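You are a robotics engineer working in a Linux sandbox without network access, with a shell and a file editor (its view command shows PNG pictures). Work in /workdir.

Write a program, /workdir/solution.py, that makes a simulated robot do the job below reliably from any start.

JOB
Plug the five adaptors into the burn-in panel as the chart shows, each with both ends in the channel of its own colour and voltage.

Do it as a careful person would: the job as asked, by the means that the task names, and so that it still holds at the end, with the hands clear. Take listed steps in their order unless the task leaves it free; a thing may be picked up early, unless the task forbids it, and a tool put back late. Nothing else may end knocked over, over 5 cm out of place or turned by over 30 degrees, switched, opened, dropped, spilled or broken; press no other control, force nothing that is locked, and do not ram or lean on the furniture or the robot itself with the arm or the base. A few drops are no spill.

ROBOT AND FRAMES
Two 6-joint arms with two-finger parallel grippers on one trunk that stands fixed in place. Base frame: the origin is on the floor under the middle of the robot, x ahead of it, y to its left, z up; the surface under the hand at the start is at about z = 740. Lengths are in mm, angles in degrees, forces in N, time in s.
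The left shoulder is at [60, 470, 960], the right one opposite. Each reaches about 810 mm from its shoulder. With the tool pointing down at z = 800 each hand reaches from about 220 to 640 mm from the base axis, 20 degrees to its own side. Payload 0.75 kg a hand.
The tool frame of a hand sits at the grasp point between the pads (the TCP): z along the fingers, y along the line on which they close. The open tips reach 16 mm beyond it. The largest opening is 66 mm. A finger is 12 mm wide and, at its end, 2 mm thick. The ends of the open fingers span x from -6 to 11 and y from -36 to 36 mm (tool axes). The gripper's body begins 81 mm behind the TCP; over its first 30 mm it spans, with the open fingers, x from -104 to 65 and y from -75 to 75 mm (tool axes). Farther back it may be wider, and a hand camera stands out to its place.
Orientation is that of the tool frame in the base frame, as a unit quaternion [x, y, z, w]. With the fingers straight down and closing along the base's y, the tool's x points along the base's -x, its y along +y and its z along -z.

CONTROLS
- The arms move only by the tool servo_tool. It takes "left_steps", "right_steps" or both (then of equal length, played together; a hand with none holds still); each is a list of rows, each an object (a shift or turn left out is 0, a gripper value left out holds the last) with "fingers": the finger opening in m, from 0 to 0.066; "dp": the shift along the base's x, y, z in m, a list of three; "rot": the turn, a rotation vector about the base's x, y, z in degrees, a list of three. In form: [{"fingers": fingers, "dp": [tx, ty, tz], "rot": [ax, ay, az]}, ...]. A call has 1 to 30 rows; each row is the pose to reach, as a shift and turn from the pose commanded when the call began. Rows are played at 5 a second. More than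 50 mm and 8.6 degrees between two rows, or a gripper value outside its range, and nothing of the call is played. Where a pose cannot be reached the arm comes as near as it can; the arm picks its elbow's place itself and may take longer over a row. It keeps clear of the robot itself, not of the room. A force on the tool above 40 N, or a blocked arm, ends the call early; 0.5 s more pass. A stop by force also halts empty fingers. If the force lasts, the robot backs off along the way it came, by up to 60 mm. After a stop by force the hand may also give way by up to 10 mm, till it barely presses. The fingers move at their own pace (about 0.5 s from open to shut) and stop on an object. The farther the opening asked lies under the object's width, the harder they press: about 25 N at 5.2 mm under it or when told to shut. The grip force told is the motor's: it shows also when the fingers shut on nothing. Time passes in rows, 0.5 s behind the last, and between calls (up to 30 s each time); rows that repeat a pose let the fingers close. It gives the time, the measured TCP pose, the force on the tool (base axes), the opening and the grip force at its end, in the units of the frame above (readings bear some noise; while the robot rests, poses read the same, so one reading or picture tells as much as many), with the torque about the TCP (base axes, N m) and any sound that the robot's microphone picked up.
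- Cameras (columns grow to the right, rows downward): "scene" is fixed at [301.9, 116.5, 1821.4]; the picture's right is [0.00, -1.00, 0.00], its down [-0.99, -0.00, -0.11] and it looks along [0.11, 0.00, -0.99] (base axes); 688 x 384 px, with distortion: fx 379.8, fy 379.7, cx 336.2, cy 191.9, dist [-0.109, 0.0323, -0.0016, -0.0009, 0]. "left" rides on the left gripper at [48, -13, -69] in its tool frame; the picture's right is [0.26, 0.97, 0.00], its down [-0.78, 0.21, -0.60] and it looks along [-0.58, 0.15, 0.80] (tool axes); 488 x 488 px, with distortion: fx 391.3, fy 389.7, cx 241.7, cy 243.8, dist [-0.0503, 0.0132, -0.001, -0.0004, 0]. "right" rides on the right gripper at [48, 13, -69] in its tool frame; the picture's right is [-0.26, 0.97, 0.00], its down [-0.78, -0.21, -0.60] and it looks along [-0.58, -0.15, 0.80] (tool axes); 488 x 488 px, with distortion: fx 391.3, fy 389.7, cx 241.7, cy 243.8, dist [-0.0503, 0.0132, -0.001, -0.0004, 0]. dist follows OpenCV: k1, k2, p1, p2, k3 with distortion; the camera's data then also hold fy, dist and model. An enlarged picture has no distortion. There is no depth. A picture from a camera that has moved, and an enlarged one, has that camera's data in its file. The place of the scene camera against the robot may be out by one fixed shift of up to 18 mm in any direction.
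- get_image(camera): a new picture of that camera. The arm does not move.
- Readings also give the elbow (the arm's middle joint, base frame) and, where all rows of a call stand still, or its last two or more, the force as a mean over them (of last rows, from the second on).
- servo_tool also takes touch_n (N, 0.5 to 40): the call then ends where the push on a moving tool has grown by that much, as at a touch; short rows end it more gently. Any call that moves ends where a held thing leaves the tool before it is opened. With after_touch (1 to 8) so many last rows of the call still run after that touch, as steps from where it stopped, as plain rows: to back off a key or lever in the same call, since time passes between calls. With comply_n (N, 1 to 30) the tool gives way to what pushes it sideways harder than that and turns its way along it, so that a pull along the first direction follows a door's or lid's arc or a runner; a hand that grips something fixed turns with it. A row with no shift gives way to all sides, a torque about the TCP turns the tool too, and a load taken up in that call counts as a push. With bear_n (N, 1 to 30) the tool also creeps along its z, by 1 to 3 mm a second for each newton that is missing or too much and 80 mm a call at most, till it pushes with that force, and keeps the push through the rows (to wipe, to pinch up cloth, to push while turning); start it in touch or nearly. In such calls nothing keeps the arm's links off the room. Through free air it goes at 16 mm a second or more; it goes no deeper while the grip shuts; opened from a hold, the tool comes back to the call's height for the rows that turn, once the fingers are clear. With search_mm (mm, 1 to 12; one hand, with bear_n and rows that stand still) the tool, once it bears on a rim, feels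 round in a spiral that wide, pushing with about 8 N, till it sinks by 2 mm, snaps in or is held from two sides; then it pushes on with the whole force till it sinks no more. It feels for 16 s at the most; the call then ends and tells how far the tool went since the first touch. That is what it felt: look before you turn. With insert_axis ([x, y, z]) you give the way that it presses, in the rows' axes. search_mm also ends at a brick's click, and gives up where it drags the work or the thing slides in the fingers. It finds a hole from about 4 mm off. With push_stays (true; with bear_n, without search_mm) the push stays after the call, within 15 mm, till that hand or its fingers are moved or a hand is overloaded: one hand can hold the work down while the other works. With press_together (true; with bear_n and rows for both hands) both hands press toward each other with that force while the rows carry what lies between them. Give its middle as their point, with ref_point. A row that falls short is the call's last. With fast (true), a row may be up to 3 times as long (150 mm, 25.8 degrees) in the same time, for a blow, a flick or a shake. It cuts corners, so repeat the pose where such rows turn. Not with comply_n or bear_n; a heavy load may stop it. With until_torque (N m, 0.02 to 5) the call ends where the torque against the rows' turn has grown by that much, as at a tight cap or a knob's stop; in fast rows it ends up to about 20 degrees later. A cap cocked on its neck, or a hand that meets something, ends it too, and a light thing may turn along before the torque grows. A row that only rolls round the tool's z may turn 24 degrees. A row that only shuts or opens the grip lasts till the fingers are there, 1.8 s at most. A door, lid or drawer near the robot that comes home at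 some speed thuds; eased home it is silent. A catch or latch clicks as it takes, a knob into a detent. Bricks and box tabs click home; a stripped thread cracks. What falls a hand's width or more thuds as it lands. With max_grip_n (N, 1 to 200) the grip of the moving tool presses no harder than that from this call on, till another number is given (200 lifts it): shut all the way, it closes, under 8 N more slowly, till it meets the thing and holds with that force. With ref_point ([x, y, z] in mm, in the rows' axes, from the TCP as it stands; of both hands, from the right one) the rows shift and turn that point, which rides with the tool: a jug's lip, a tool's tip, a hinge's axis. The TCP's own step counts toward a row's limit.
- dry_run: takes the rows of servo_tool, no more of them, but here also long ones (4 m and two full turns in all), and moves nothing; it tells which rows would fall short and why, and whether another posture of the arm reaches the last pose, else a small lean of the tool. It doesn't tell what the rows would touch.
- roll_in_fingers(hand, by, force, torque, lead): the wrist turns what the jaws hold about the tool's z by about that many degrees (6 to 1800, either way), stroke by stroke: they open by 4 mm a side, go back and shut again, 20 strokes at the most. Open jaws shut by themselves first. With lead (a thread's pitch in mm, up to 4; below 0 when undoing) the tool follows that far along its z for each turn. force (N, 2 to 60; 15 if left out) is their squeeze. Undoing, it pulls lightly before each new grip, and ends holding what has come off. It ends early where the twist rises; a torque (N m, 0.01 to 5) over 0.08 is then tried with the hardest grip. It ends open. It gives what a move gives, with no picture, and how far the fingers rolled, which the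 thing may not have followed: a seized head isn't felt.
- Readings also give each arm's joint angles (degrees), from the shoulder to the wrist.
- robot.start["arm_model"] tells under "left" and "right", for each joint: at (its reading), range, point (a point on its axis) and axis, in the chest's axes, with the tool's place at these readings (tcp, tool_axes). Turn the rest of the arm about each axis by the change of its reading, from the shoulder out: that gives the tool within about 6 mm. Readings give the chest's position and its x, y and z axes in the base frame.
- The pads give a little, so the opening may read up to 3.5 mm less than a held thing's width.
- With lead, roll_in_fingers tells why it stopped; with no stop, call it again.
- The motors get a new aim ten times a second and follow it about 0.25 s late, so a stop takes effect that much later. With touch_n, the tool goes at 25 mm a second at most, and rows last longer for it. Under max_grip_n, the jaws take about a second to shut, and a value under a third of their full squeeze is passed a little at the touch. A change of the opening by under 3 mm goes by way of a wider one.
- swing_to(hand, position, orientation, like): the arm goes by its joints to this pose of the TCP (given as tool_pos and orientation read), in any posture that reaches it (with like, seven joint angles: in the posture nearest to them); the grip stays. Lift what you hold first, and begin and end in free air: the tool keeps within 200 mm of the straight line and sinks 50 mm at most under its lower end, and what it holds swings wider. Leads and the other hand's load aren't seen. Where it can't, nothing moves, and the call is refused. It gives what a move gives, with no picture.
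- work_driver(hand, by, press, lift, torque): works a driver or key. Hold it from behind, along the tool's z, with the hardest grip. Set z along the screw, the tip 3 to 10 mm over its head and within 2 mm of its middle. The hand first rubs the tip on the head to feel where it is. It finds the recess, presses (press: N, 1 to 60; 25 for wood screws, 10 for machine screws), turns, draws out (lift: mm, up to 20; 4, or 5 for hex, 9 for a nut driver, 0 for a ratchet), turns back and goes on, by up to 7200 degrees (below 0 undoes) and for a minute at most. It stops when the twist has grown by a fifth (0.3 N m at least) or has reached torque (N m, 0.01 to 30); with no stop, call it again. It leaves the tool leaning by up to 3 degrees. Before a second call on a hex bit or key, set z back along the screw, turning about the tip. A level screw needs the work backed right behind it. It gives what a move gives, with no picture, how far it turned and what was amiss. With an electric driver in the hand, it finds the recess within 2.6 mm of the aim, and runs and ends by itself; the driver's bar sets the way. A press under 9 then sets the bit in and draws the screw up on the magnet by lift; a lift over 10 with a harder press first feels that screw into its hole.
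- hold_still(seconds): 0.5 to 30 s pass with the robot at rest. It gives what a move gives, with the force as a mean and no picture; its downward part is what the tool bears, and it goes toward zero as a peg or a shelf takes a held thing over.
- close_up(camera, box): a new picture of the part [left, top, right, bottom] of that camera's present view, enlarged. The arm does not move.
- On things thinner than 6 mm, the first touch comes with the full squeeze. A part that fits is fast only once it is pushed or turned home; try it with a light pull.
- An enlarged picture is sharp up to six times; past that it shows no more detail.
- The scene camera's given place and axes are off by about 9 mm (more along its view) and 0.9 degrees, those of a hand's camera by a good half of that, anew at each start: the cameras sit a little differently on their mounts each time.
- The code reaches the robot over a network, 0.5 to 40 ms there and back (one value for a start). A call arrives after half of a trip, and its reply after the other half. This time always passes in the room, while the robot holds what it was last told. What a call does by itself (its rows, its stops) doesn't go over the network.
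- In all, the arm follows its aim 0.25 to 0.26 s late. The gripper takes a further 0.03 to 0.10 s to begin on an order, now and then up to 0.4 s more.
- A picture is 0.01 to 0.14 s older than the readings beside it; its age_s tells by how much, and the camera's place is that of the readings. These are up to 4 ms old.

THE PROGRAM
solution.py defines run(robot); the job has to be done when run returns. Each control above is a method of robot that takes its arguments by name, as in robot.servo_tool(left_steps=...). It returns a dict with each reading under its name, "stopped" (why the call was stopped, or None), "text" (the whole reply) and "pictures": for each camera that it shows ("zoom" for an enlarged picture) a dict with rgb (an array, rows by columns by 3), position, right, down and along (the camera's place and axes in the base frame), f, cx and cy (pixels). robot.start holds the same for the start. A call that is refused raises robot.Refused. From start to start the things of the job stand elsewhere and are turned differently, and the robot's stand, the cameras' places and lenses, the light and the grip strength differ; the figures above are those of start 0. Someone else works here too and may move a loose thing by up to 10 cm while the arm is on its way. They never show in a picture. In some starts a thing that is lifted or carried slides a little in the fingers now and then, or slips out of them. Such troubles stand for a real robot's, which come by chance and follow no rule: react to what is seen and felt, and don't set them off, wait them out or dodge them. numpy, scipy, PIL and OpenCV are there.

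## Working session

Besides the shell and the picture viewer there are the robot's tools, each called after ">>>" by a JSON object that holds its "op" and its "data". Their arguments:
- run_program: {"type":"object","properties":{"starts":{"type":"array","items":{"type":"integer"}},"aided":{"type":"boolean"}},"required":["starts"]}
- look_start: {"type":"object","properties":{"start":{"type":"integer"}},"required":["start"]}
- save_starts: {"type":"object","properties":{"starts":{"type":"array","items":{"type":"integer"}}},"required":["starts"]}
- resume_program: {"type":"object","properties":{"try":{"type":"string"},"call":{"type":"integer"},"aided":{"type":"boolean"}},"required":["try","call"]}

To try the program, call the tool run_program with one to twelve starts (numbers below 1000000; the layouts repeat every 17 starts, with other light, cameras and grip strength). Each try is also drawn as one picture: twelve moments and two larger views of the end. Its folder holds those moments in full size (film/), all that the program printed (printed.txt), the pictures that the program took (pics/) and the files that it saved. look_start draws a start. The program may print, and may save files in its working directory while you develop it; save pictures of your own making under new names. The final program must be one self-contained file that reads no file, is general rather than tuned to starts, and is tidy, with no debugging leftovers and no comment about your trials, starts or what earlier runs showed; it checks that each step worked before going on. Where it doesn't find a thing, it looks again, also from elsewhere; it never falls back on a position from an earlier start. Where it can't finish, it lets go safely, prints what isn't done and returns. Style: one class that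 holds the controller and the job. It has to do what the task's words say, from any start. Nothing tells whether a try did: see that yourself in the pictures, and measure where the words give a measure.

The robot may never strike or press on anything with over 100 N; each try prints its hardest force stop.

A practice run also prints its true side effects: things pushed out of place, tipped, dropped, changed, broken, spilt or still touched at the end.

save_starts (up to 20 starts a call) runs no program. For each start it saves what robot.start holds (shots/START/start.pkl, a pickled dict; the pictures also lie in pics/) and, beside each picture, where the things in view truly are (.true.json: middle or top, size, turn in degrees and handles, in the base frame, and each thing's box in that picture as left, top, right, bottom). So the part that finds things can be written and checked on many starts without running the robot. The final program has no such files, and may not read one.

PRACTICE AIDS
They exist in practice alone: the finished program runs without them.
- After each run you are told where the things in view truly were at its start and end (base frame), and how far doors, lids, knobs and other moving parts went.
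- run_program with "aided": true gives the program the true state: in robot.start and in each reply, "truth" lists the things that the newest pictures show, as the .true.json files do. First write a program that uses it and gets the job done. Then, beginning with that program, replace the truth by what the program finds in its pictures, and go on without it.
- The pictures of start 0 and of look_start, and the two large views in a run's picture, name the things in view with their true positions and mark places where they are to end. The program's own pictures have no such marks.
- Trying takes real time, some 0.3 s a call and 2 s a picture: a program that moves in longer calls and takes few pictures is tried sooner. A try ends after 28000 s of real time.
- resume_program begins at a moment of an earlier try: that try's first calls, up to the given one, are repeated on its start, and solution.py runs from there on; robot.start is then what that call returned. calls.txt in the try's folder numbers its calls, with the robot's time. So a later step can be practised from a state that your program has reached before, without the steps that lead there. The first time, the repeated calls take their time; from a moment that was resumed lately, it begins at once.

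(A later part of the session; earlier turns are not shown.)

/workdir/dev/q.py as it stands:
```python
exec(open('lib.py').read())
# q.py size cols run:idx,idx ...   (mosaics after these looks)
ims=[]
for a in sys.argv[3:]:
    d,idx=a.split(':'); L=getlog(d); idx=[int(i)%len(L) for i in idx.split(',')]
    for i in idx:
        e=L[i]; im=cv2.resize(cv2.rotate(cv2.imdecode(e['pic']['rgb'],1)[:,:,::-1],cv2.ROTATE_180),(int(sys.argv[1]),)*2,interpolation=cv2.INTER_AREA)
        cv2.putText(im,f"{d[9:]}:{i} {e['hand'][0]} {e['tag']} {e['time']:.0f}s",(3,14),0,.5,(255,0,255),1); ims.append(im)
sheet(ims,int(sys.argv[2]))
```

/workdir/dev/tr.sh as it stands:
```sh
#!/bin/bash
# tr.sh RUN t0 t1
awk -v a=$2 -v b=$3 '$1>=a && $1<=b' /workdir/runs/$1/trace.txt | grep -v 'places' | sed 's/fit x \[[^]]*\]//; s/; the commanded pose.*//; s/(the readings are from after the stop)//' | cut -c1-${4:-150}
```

View /workdir/v/a.png

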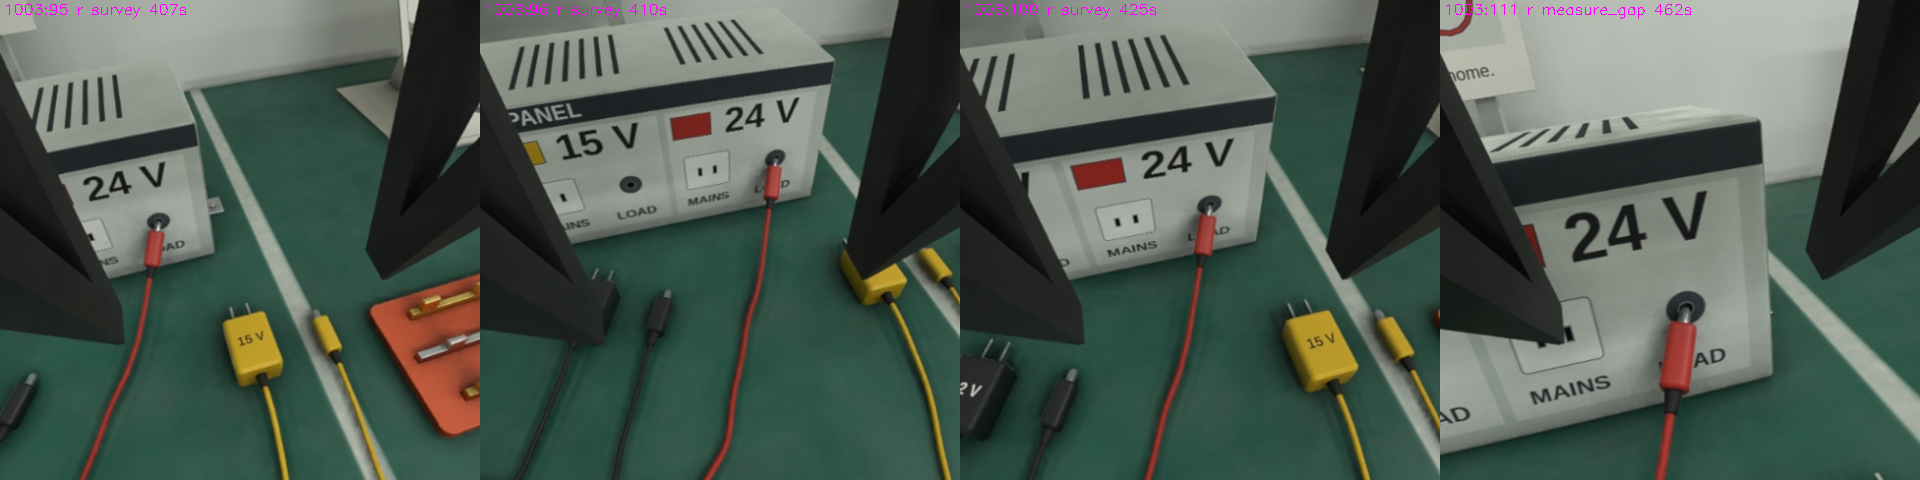

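```bash
cd /workdir/dev; ./tr.sh 029_start1003 520 640 | grep -v MISS | grep -v "survey\|look" | head -40; ./tr.sh 029_start1001 60 130 | grep -v "MISS.*\[ *-\?[0-9]\.[0-9] " | grep -v places | cut -c1-170; python q.py 480 4 029_start1003:115,116 029_start1064:121,122,124,136 029_start1001:129,130,131,132,143,144
```

```text
  527  recover 
  527  check red load
  531   confirm right red load
  540     TROUBLE the fingers shut to 0.1 mm, not on the plug
  540  recover 
  542  plug_in red mains
  543   free_spot -> (-164 -150 12 y-30)
  543   pick_up left red mains 15
  550    found  n 87 share 0.95 shown 1.00 (-72 8 12 y0) score 2.77
  554    grip 30.7 [-21.5   0.   -4.7]
  554   lay_down left (-164 -150 12 y-30)
  558    held [-21.9   0.1  -4.3] (-165 -146 32 y-30)
  562    found  n 94 share 0.94 shown 1.00 (-165 -151 12 y-30) score 2.53
  562  plug_in red mains
  562   pick_up right red mains 15
  568    found  n 90 share 0.96 shown 1.00 (-165 -152 12 y-30) score 2.78
  574    grip 31.0 [-21.8   0.   -0.9]
  574   insert right
  577    held [-22.7   0.   -1.6] (-37 -216 81 y-0)
  578    held [-22.7  -0.   -1.7] (-29 -218 47 y0)
  579     . None [-6.5  0.5 -2. ] [-6.6, -5.2, 1.2]
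  580     . None [-6.4 -0.3 -2.3] [6.0, 6.7, -2.7]
  581     . None [-6.5 -0.7 -1.2] [3.4, 3.1, -2.5]
  581     DROP ('red', 'mains') find_way_in 0 1
  583     TROUBLE the plug slipped out of the fingers
  583  recover 
  588  tug red mains
  590   best_pinch -> right (-100 -207 0 y174 p4 r180) (-167 -211 8 y180 p4 r180)
  600   TROUBLE the fingers missed the lead
  600  recover 
  604  plug_in red mains
  604   pick_up right red mains 27
  608    found  n 60 share 0.92 shown 0.76 (-19 -225 12 y-14) score 2.25
  612    grip 30.6 [-21.6   0.   -4.3]
  612   insert right
  614    held [-22.5   0.   -4.1] (-37 -219 79 y-1)
  615    held [-22.5  -0.   -4.1] (-26 -217 56 y0)
  616     . None [-6.   0.2 -0.4] [-4.0, -5.1, 1.7]
  617     . None [-1.8  0.5  0.9] [-4.4, -5.3, 0.7]
  618     . 0 [ 0.6 -0.1 -0.3] [-5.6, -5.3, 1.2]
   64    look 13 l 351 1.0  [-192.7  -69.8  162.5] d [0.6 0.1 0.6] [0.1 0.1 0.1]
   64   free_spot -> (-244 -62 6 y51)
   64   pick_up left black load 15
   68    look 14 l 356 0.94  [-153.2 -108.7   66.4] d [ 0.7 -1.9  1.2] [-0.6  0.2 -0.1]
   68    found  n 31 share 0.78 shown 1.00 (-141 -69 7 y65) score 2.46
   70    look 15 l 105 0.85  [-150.2  -84.4   22.7] d [ 0.5  0.2 -1.7] [0.2 0.2 0.2]
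   72    TROUBLE stopped in row 1 (left hand): the force on the tool passed its limit at 40 N 
   72   recover 
   74   survey -70 -195
   76    look 16 l 358 1.0  [-191.5  -70.8  171.9] d [-0.2  0.1 -0.1] [-0.2 -0.8  0.2]
   76   free_spot -> (-244 -61 6 y51)
   76   pick_up left black load 15
   81    look 17 l 335 0.94  [-157.  -102.6   68.7] d [-0.5 -0.2  2.7] [-0.8  0.2 -0.3]
   81    found  n 31 share 0.76 shown 1.00 (-141 -69 7 y66) score 2.49
   83    look 18 l 104 0.85  [-148.9  -83.2   22.1] d [ 0.7  0.1 -3.3] [-0.   0.1  0. ]
   85    TROUBLE stopped in row 1 (left hand): the force on the tool passed its limit at 40 N 
   85   recover 
   87   TROUBLE the plug cannot be carried round the other
   87  recover 
   87  view_lead red
   87   survey 19.1 -255 205 -16
   90    look 19 l 378 1.0  [-250.    14.7  220.3] d [ 0.4 -1.   0.7] [ 0.1 -0.9  0.3]
   90   survey -70 -195
   94    look 20 l 365 1.0  [-201.2  -66.3  170.2] d [-2.9  1.8  0.7] [ 0.1  0.6 -0.3]
   94  view_lead white
   94   survey 140.2 -255 205 -16
   98    look 21 l 361 1.0  [-247.   137.2  210.4] d [ 3.7 -2.5 -0.1] [-0.1 -0.8 -0.1]
   98  view_lead blue
   98   survey 328.0 -255 205 -16
  102    look 22 l 117 1.0  [-260.   326.8  206.2] d [-1.2 -0.  -0.1] [0.1 0.2 0.1]
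  102  clear_lane red
  102   survey -308.0
  106    look 23 r 152 1.0  [-203.9 -303.9  165.6] d [-5.3  3.3  2.4] [-0.6  1.1  1.3]
  106   free_spot -> (-96 -378 6 y0)
  106   pick_up right yellow load 12
  110    look 24 r 56 1.0  [-134.9 -289.6   63.6] d [ 2.1 -2.9 -1.3] [-1.3 -0.5 -1. ]
  110    found  n 51 share 0.91 shown 1.00 (-94 -294 6 y-10) score 2.69
  111    look 25 r 0 0.0 UNANCHORED [-111.3 -296.2   28.4] d [0. 0. 0.] [ 0.  0. -0.]
  114    grip 11.4 [-12.3   0.   -2.4]
  114   lay_down right (-96 -378 6 y0)
  117     look 26 r 0 0.0 UNANCHORED [-110.9 -376.    27.1] d [0. 0. 0.] [ 0.  0. -0.]
  117    held [-12.2   0.1  -2.4] (-99 -376 30 y0)
  120    look 27 r 11 1.0 UNANCHORED [-131.5 -376.6   68.8] d [0. 0. 0.] [0. 0. 0.]
  120    found  n 52 share 0.93 shown 1.00 (-94 -382 5 y-11) score 2.70
  120   free_spot -> (-89 -322 12 y0)
  120   pick_up right yellow mains 18
```

View /workdir/v/a.png

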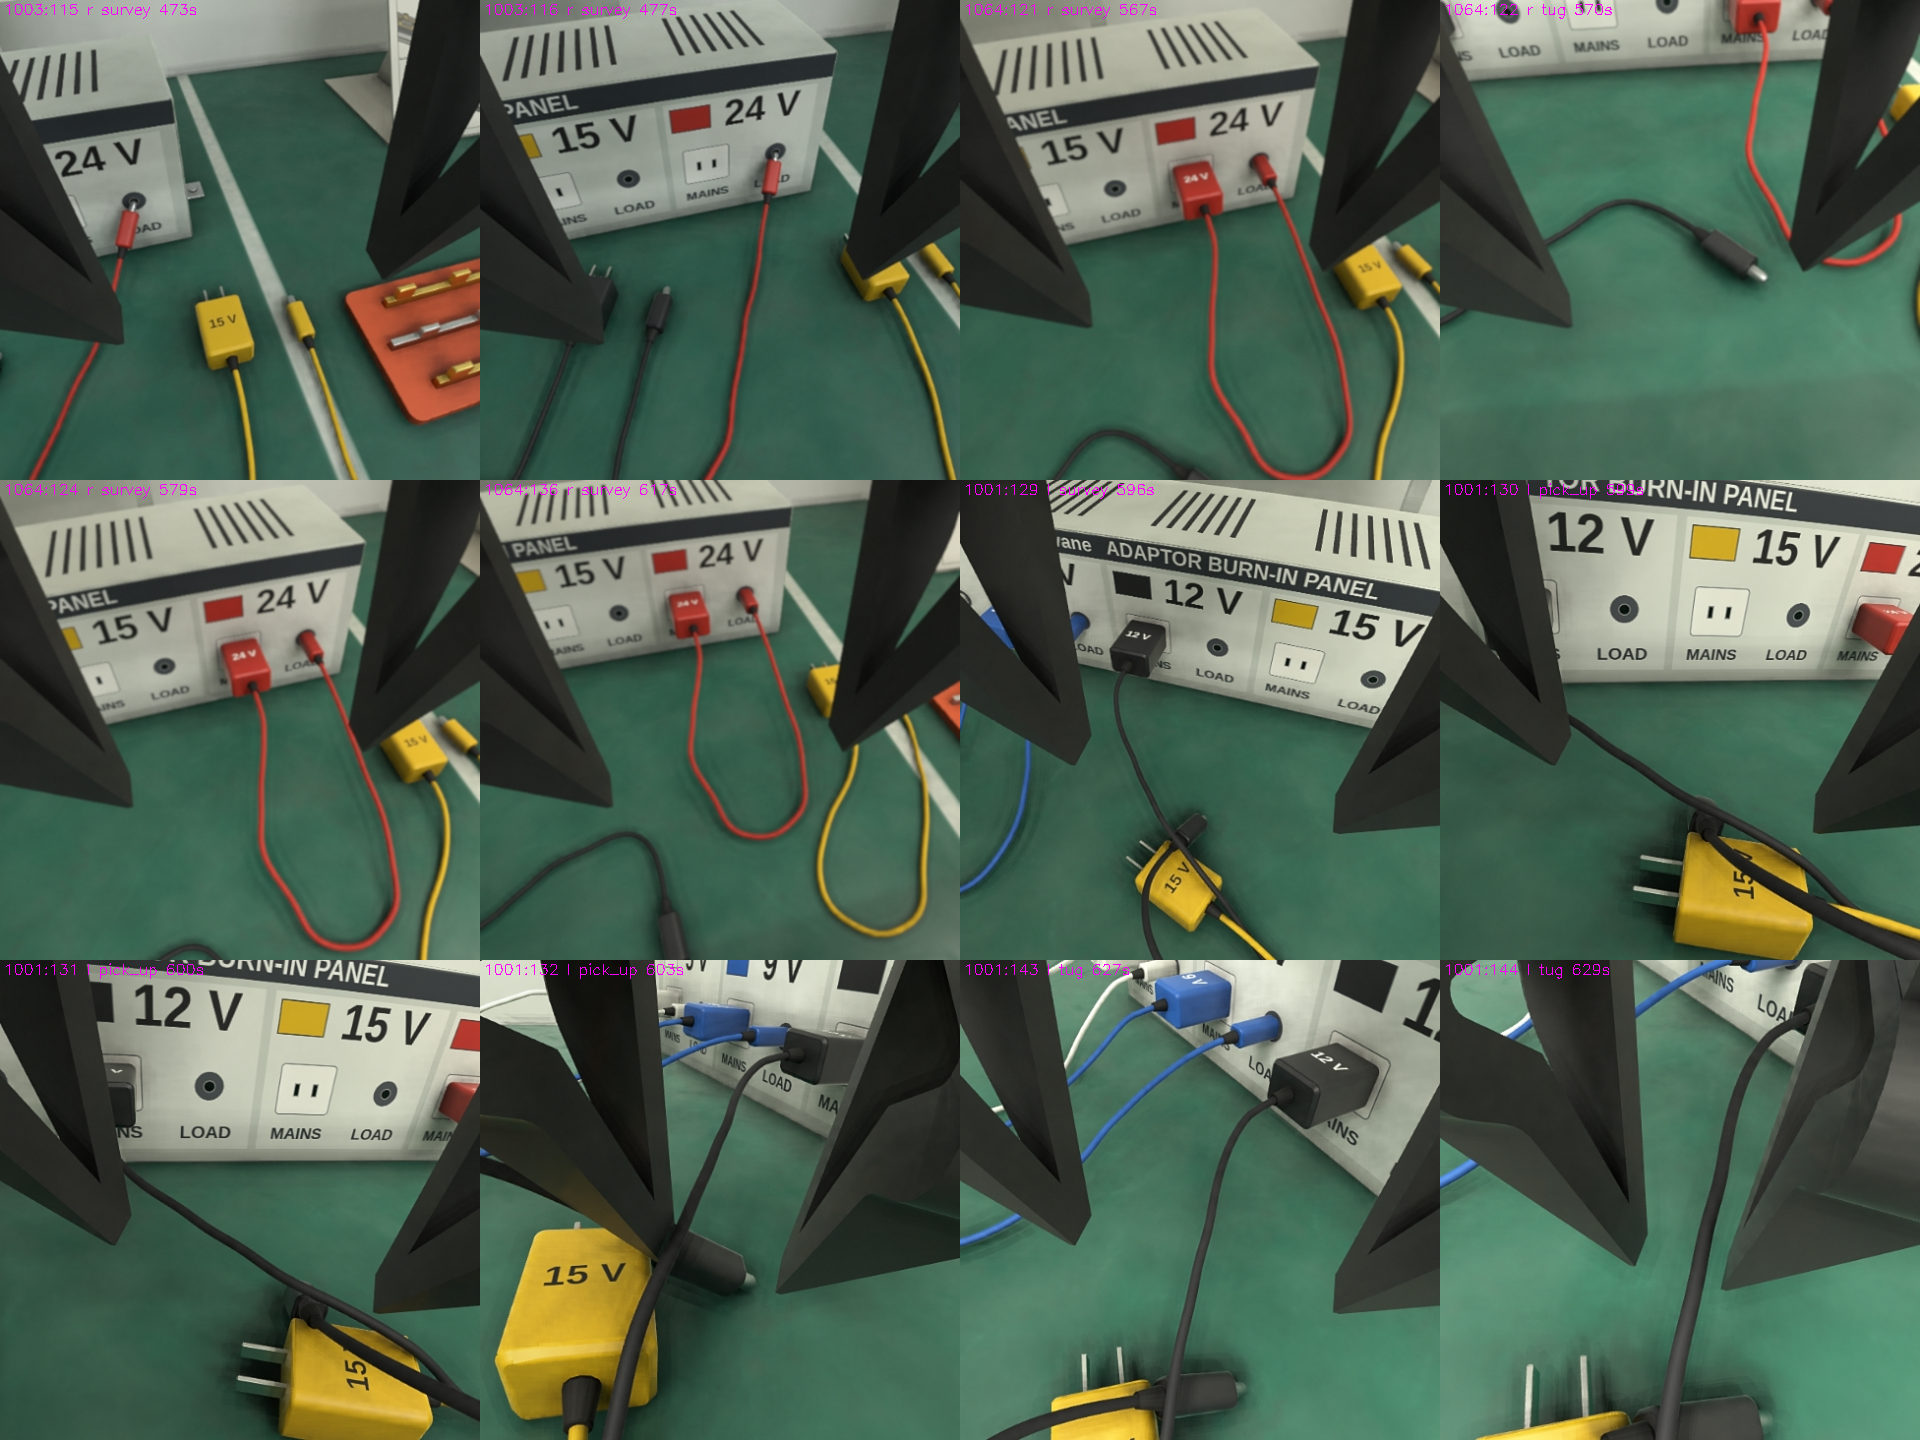

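```bash
cd /workdir/dev; for f in $(ls ../runs/0[012]*/trace.txt | grep -v "/029_"); do awk -v f=$f '/ grip /{g=$1} / pick_up /{p=$3" "$4" "$5} / (insert|lay_down) /{ph=$2} /DROP/{d=1} /TROUBLE the plug slipped/{print f, p, ph, "dt", $1-g, "prev:", prev} {prev=substr($0,1,70)}' $f; done; echo; for f in $(ls ../runs/0[12]*/trace.txt | grep -v "/029_"); do grep -H "TROUBLE the plug \(is not where\|has moved\)" $f; done | cut -c9-80 | tail -30
```

```text
../runs/013_start4/trace.txt right yellow mains lay_down dt 2 prev:    38   lay_down right (-89 -322 12 y0)
../runs/018_start19/trace.txt right yellow mains lay_down dt 2 prev:   115   lay_down right (-89 -322 12 y0)
../runs/021_start47/trace.txt left blue mains insert dt 2 prev:   272   insert left
../runs/028_start1052/trace.txt right red mains insert dt 2 prev:   247   insert right
../runs/028_start1052/trace.txt left yellow mains insert dt 3 prev:   599   insert left
../runs/028_start1064/trace.txt right yellow load insert dt 21 prev:   483     . 1 [12.5  0.7  2.9] [-3.2, -2.3, 0.8]

012_start3/trace.txt:  324    TROUBLE the plug is not where it was
013_start4/trace.txt:   59    TROUBLE the plug is not where it was
014_start11/trace.txt:  102    TROUBLE the plug has moved
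014_start12/trace.txt:  463    TROUBLE the plug has moved
014_start12/trace.txt:  472    TROUBLE the plug has moved
014_start15/trace.txt:  449    TROUBLE the plug has moved
014_start7/trace.txt:  126    TROUBLE the plug has moved
014_start7/trace.txt:  419    TROUBLE the plug is not where it was
014_start7/trace.txt:  443    TROUBLE the plug is not where it was
014_start7/trace.txt:  468    TROUBLE the plug is not where it was
014_start7/trace.txt:  493    TROUBLE the plug is not where it was
014_start7/trace.txt:  518    TROUBLE the plug is not where it was
014_start7/trace.txt:  542    TROUBLE the plug is not where it was
014_start7/trace.txt:  567    TROUBLE the plug is not where it was
014_start7/trace.txt:  593    TROUBLE the plug is not where it was
014_start7/trace.txt:  618    TROUBLE the plug is not where it was
014_start7/trace.txt:  643    TROUBLE the plug is not where it was
014_start7/trace.txt:  661    TROUBLE the plug has moved
014_start7/trace.txt:  680    TROUBLE the plug is not where it was
014_start7/trace.txt:  705    TROUBLE the plug is not where it was
014_start7/trace.txt:  723    TROUBLE the plug has moved
014_start7/trace.txt:  762    TROUBLE the plug has moved
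014_start8/trace.txt:   70    TROUBLE the plug has moved
014_start9/trace.txt:  197    TROUBLE the plug is not where it was
021_start36/trace.txt:  280    TROUBLE the plug is not where it was
028_start1027/trace.txt:   91    TROUBLE the plug has moved
```

```bash
cd /workdir/dev; for r in 1005 1006; do grep -B12 -A3 "TROUBLE stopped" ../runs/029_start$r/trace.txt | grep -v places| sed 's/fit x \[[^]]*\]//' | cut -c1-140; echo; done; grep -B7 "TROUBLE the \(plug has moved\|fingers missed\)" ../runs/029_start1002/trace.txt | grep -v "places\|MISS"| sed 's/fit x \[[^]]*\]//' | cut -c1-140
```

```text
  254  tug red mains
  254   survey -91.7
  257    MISS right [-200. -420.  190.] [ 2.2 -4.5  4.2] [ 0.2  0.1 -1.1] [31.6, 0.1, 0.0, 111.6, -1.7, 69.4, 34.5]
  259    MISS left [-195.   -91.7  170. ] [ -2.    1.3 -12.2] [ 1.1  0.7 -0.5] [58.7, 34.1, 0.0, 67.6, -5.3, 76.2, 58.2]
  259    look 52 l 367 1.0  [-197.5  -91.4  158.7] d [-0.4 -1.1  0.9] [-0.6 -0.  -0.6]
  259   best_pinch -> left (-108 -124 0 y180 p14 r180) (-260 -112 8 y90 p4 r180)
  262   MISS left [-136.1 -124.    63.1] [-4.2 -0.9 -5.4] [ 0.2 -0.1 -0.3] [58.6, 49.9, 0.0, 59.9, -15.0, 63.7, 63.6]
  262   look 53 l 206 1.0  [-139.7 -125.    56.9] d [ 0.6 -0.1 -0.7] [ 0.3 -0.   0.3]
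  264   look 54 l 69 1.0  [-143.   -82.2   24.5] d [-0.5  1.2  0.1] [-0.  -0.2 -0. ]
  265   MISS left [-140.   -87.9    1.7] [  4.7 -10.8  23.7] [-2.2 -1.5 -0.1] [56.6, 46.9, 0.0, 72.7, -16.4, 50.7, 65.4]
  265   MISS left [-140.   -87.9    1.7] [  5.5 -11.5  23. ] [-2.4 -1.7 -0.2] [56.5, 46.9, 0.0, 72.7, -16.6, 50.4, 65.4]
  266   TROUBLE stopped in row 1 (left hand): the force on the tool passed its limit at 40 N (the readings are from after the stop); the com
  266  recover 
  268  survey -70 -195
  269   look 55 l 364 1.0  [-192.2  -76.7  171.6] d [ 0.3 -1.9  0.3] [-0.3  0.1 -0.2]

  326  plug_in blue mains
  326   survey 277.0
  328    look 69 l 179 1.0  [-196.   277.   170.9] d [-0.5  0.6  0.2] [ 0.1  0.3 -0.1]
  328   free_spot -> (-119 277 18 y0 p-0 r138)
  328   pick_up left blue mains 15
  330    look 70 l 106 1.0  [-102.4  251.9   71.7] d [ 0.4 -4.2 -0.1] [-0.5 -1.1 -0.2]
  330    found  n 85 share 0.94 shown 1.00 (-54 277 17 y30 p-2 r90) score 2.59
  330    TROUBLE the plug has moved
--
  330   survey 276.6
  333    look 71 l 179 1.0  [-194.4  276.7  170.9] d [-0.5  4.  -0.1] [1.  0.6 0. ]
  333   free_spot -> (-119 277 18 y0 p-0 r42)
  333   pick_up left blue mains 15
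  336    look 72 l 105 1.0  [-107.3  251.7   69.1] d [ 0.3 -4.1 -0.3] [-0.4 -1.1 -0.2]
  336    found  n 20 share 0.23 shown 1.00 (-49 285 12 y40) score 1.87
  336    TROUBLE the plug has moved
--
  336  tug blue mains
  336   survey 284.6
  338    look 73 l 156 1.0  [-192.   286.1  171.8] d [-0.6  4.7  0.3] [ 0.9  0.7 -0. ]
  338   best_pinch -> left (-121 224 0 y-139 p4 r180) (-183 250 8 y180 p4 r180)
  341   look 74 l 77 1.0  [-137.8  212.3   63.3] d [ 0.5 -3.3 -0.1] [-0.3 -0.9 -0.1]
  343   look 75 l 0 0.0 UNANCHORED [-129.4  228.3   24.1] d [0. 0. 0.] [-0.  0.  0.]
  345   TROUBLE the fingers missed the lead
--
  351  plug_in blue mains
  351   survey 276.7
  352    look 77 l 179 1.0  [-195.4  275.9  170. ] d [-0.5  0.2 -0. ] [ 0.1  0.1 -0. ]
  352   free_spot -> (-119 277 18 y0 p-0 r42)
  352   pick_up left blue mains 15
  355    look 78 l 107 1.0  [-103.1  253.3   74.4] d [ 0.3 -4.   0.2] [-0.4 -1.1 -0.3]
  355    found  n 85 share 0.94 shown 1.00 (-54 276 17 y28 p-2 r90) score 2.59
  355    TROUBLE the plug has moved
--
  475  survey 80 -195
  477   look 102 l 244 0.99  [-194.8   80.7  167.7] d [-0.2 -1.  -0.9] [-0.2 -0.4  0. ]
  477  plug_in white load
  477   pick_up left white load 27
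  479    look 103 l 188 0.98  [-101.1  133.6   57.6] d [-0.8 -1.6  0.8] [ 0.1  0.9 -1. ]
  479    found  n 39 share 0.78 shown 1.00 (-44 120 6 y-19) score 2.48
  479    TROUBLE the plug has moved
```

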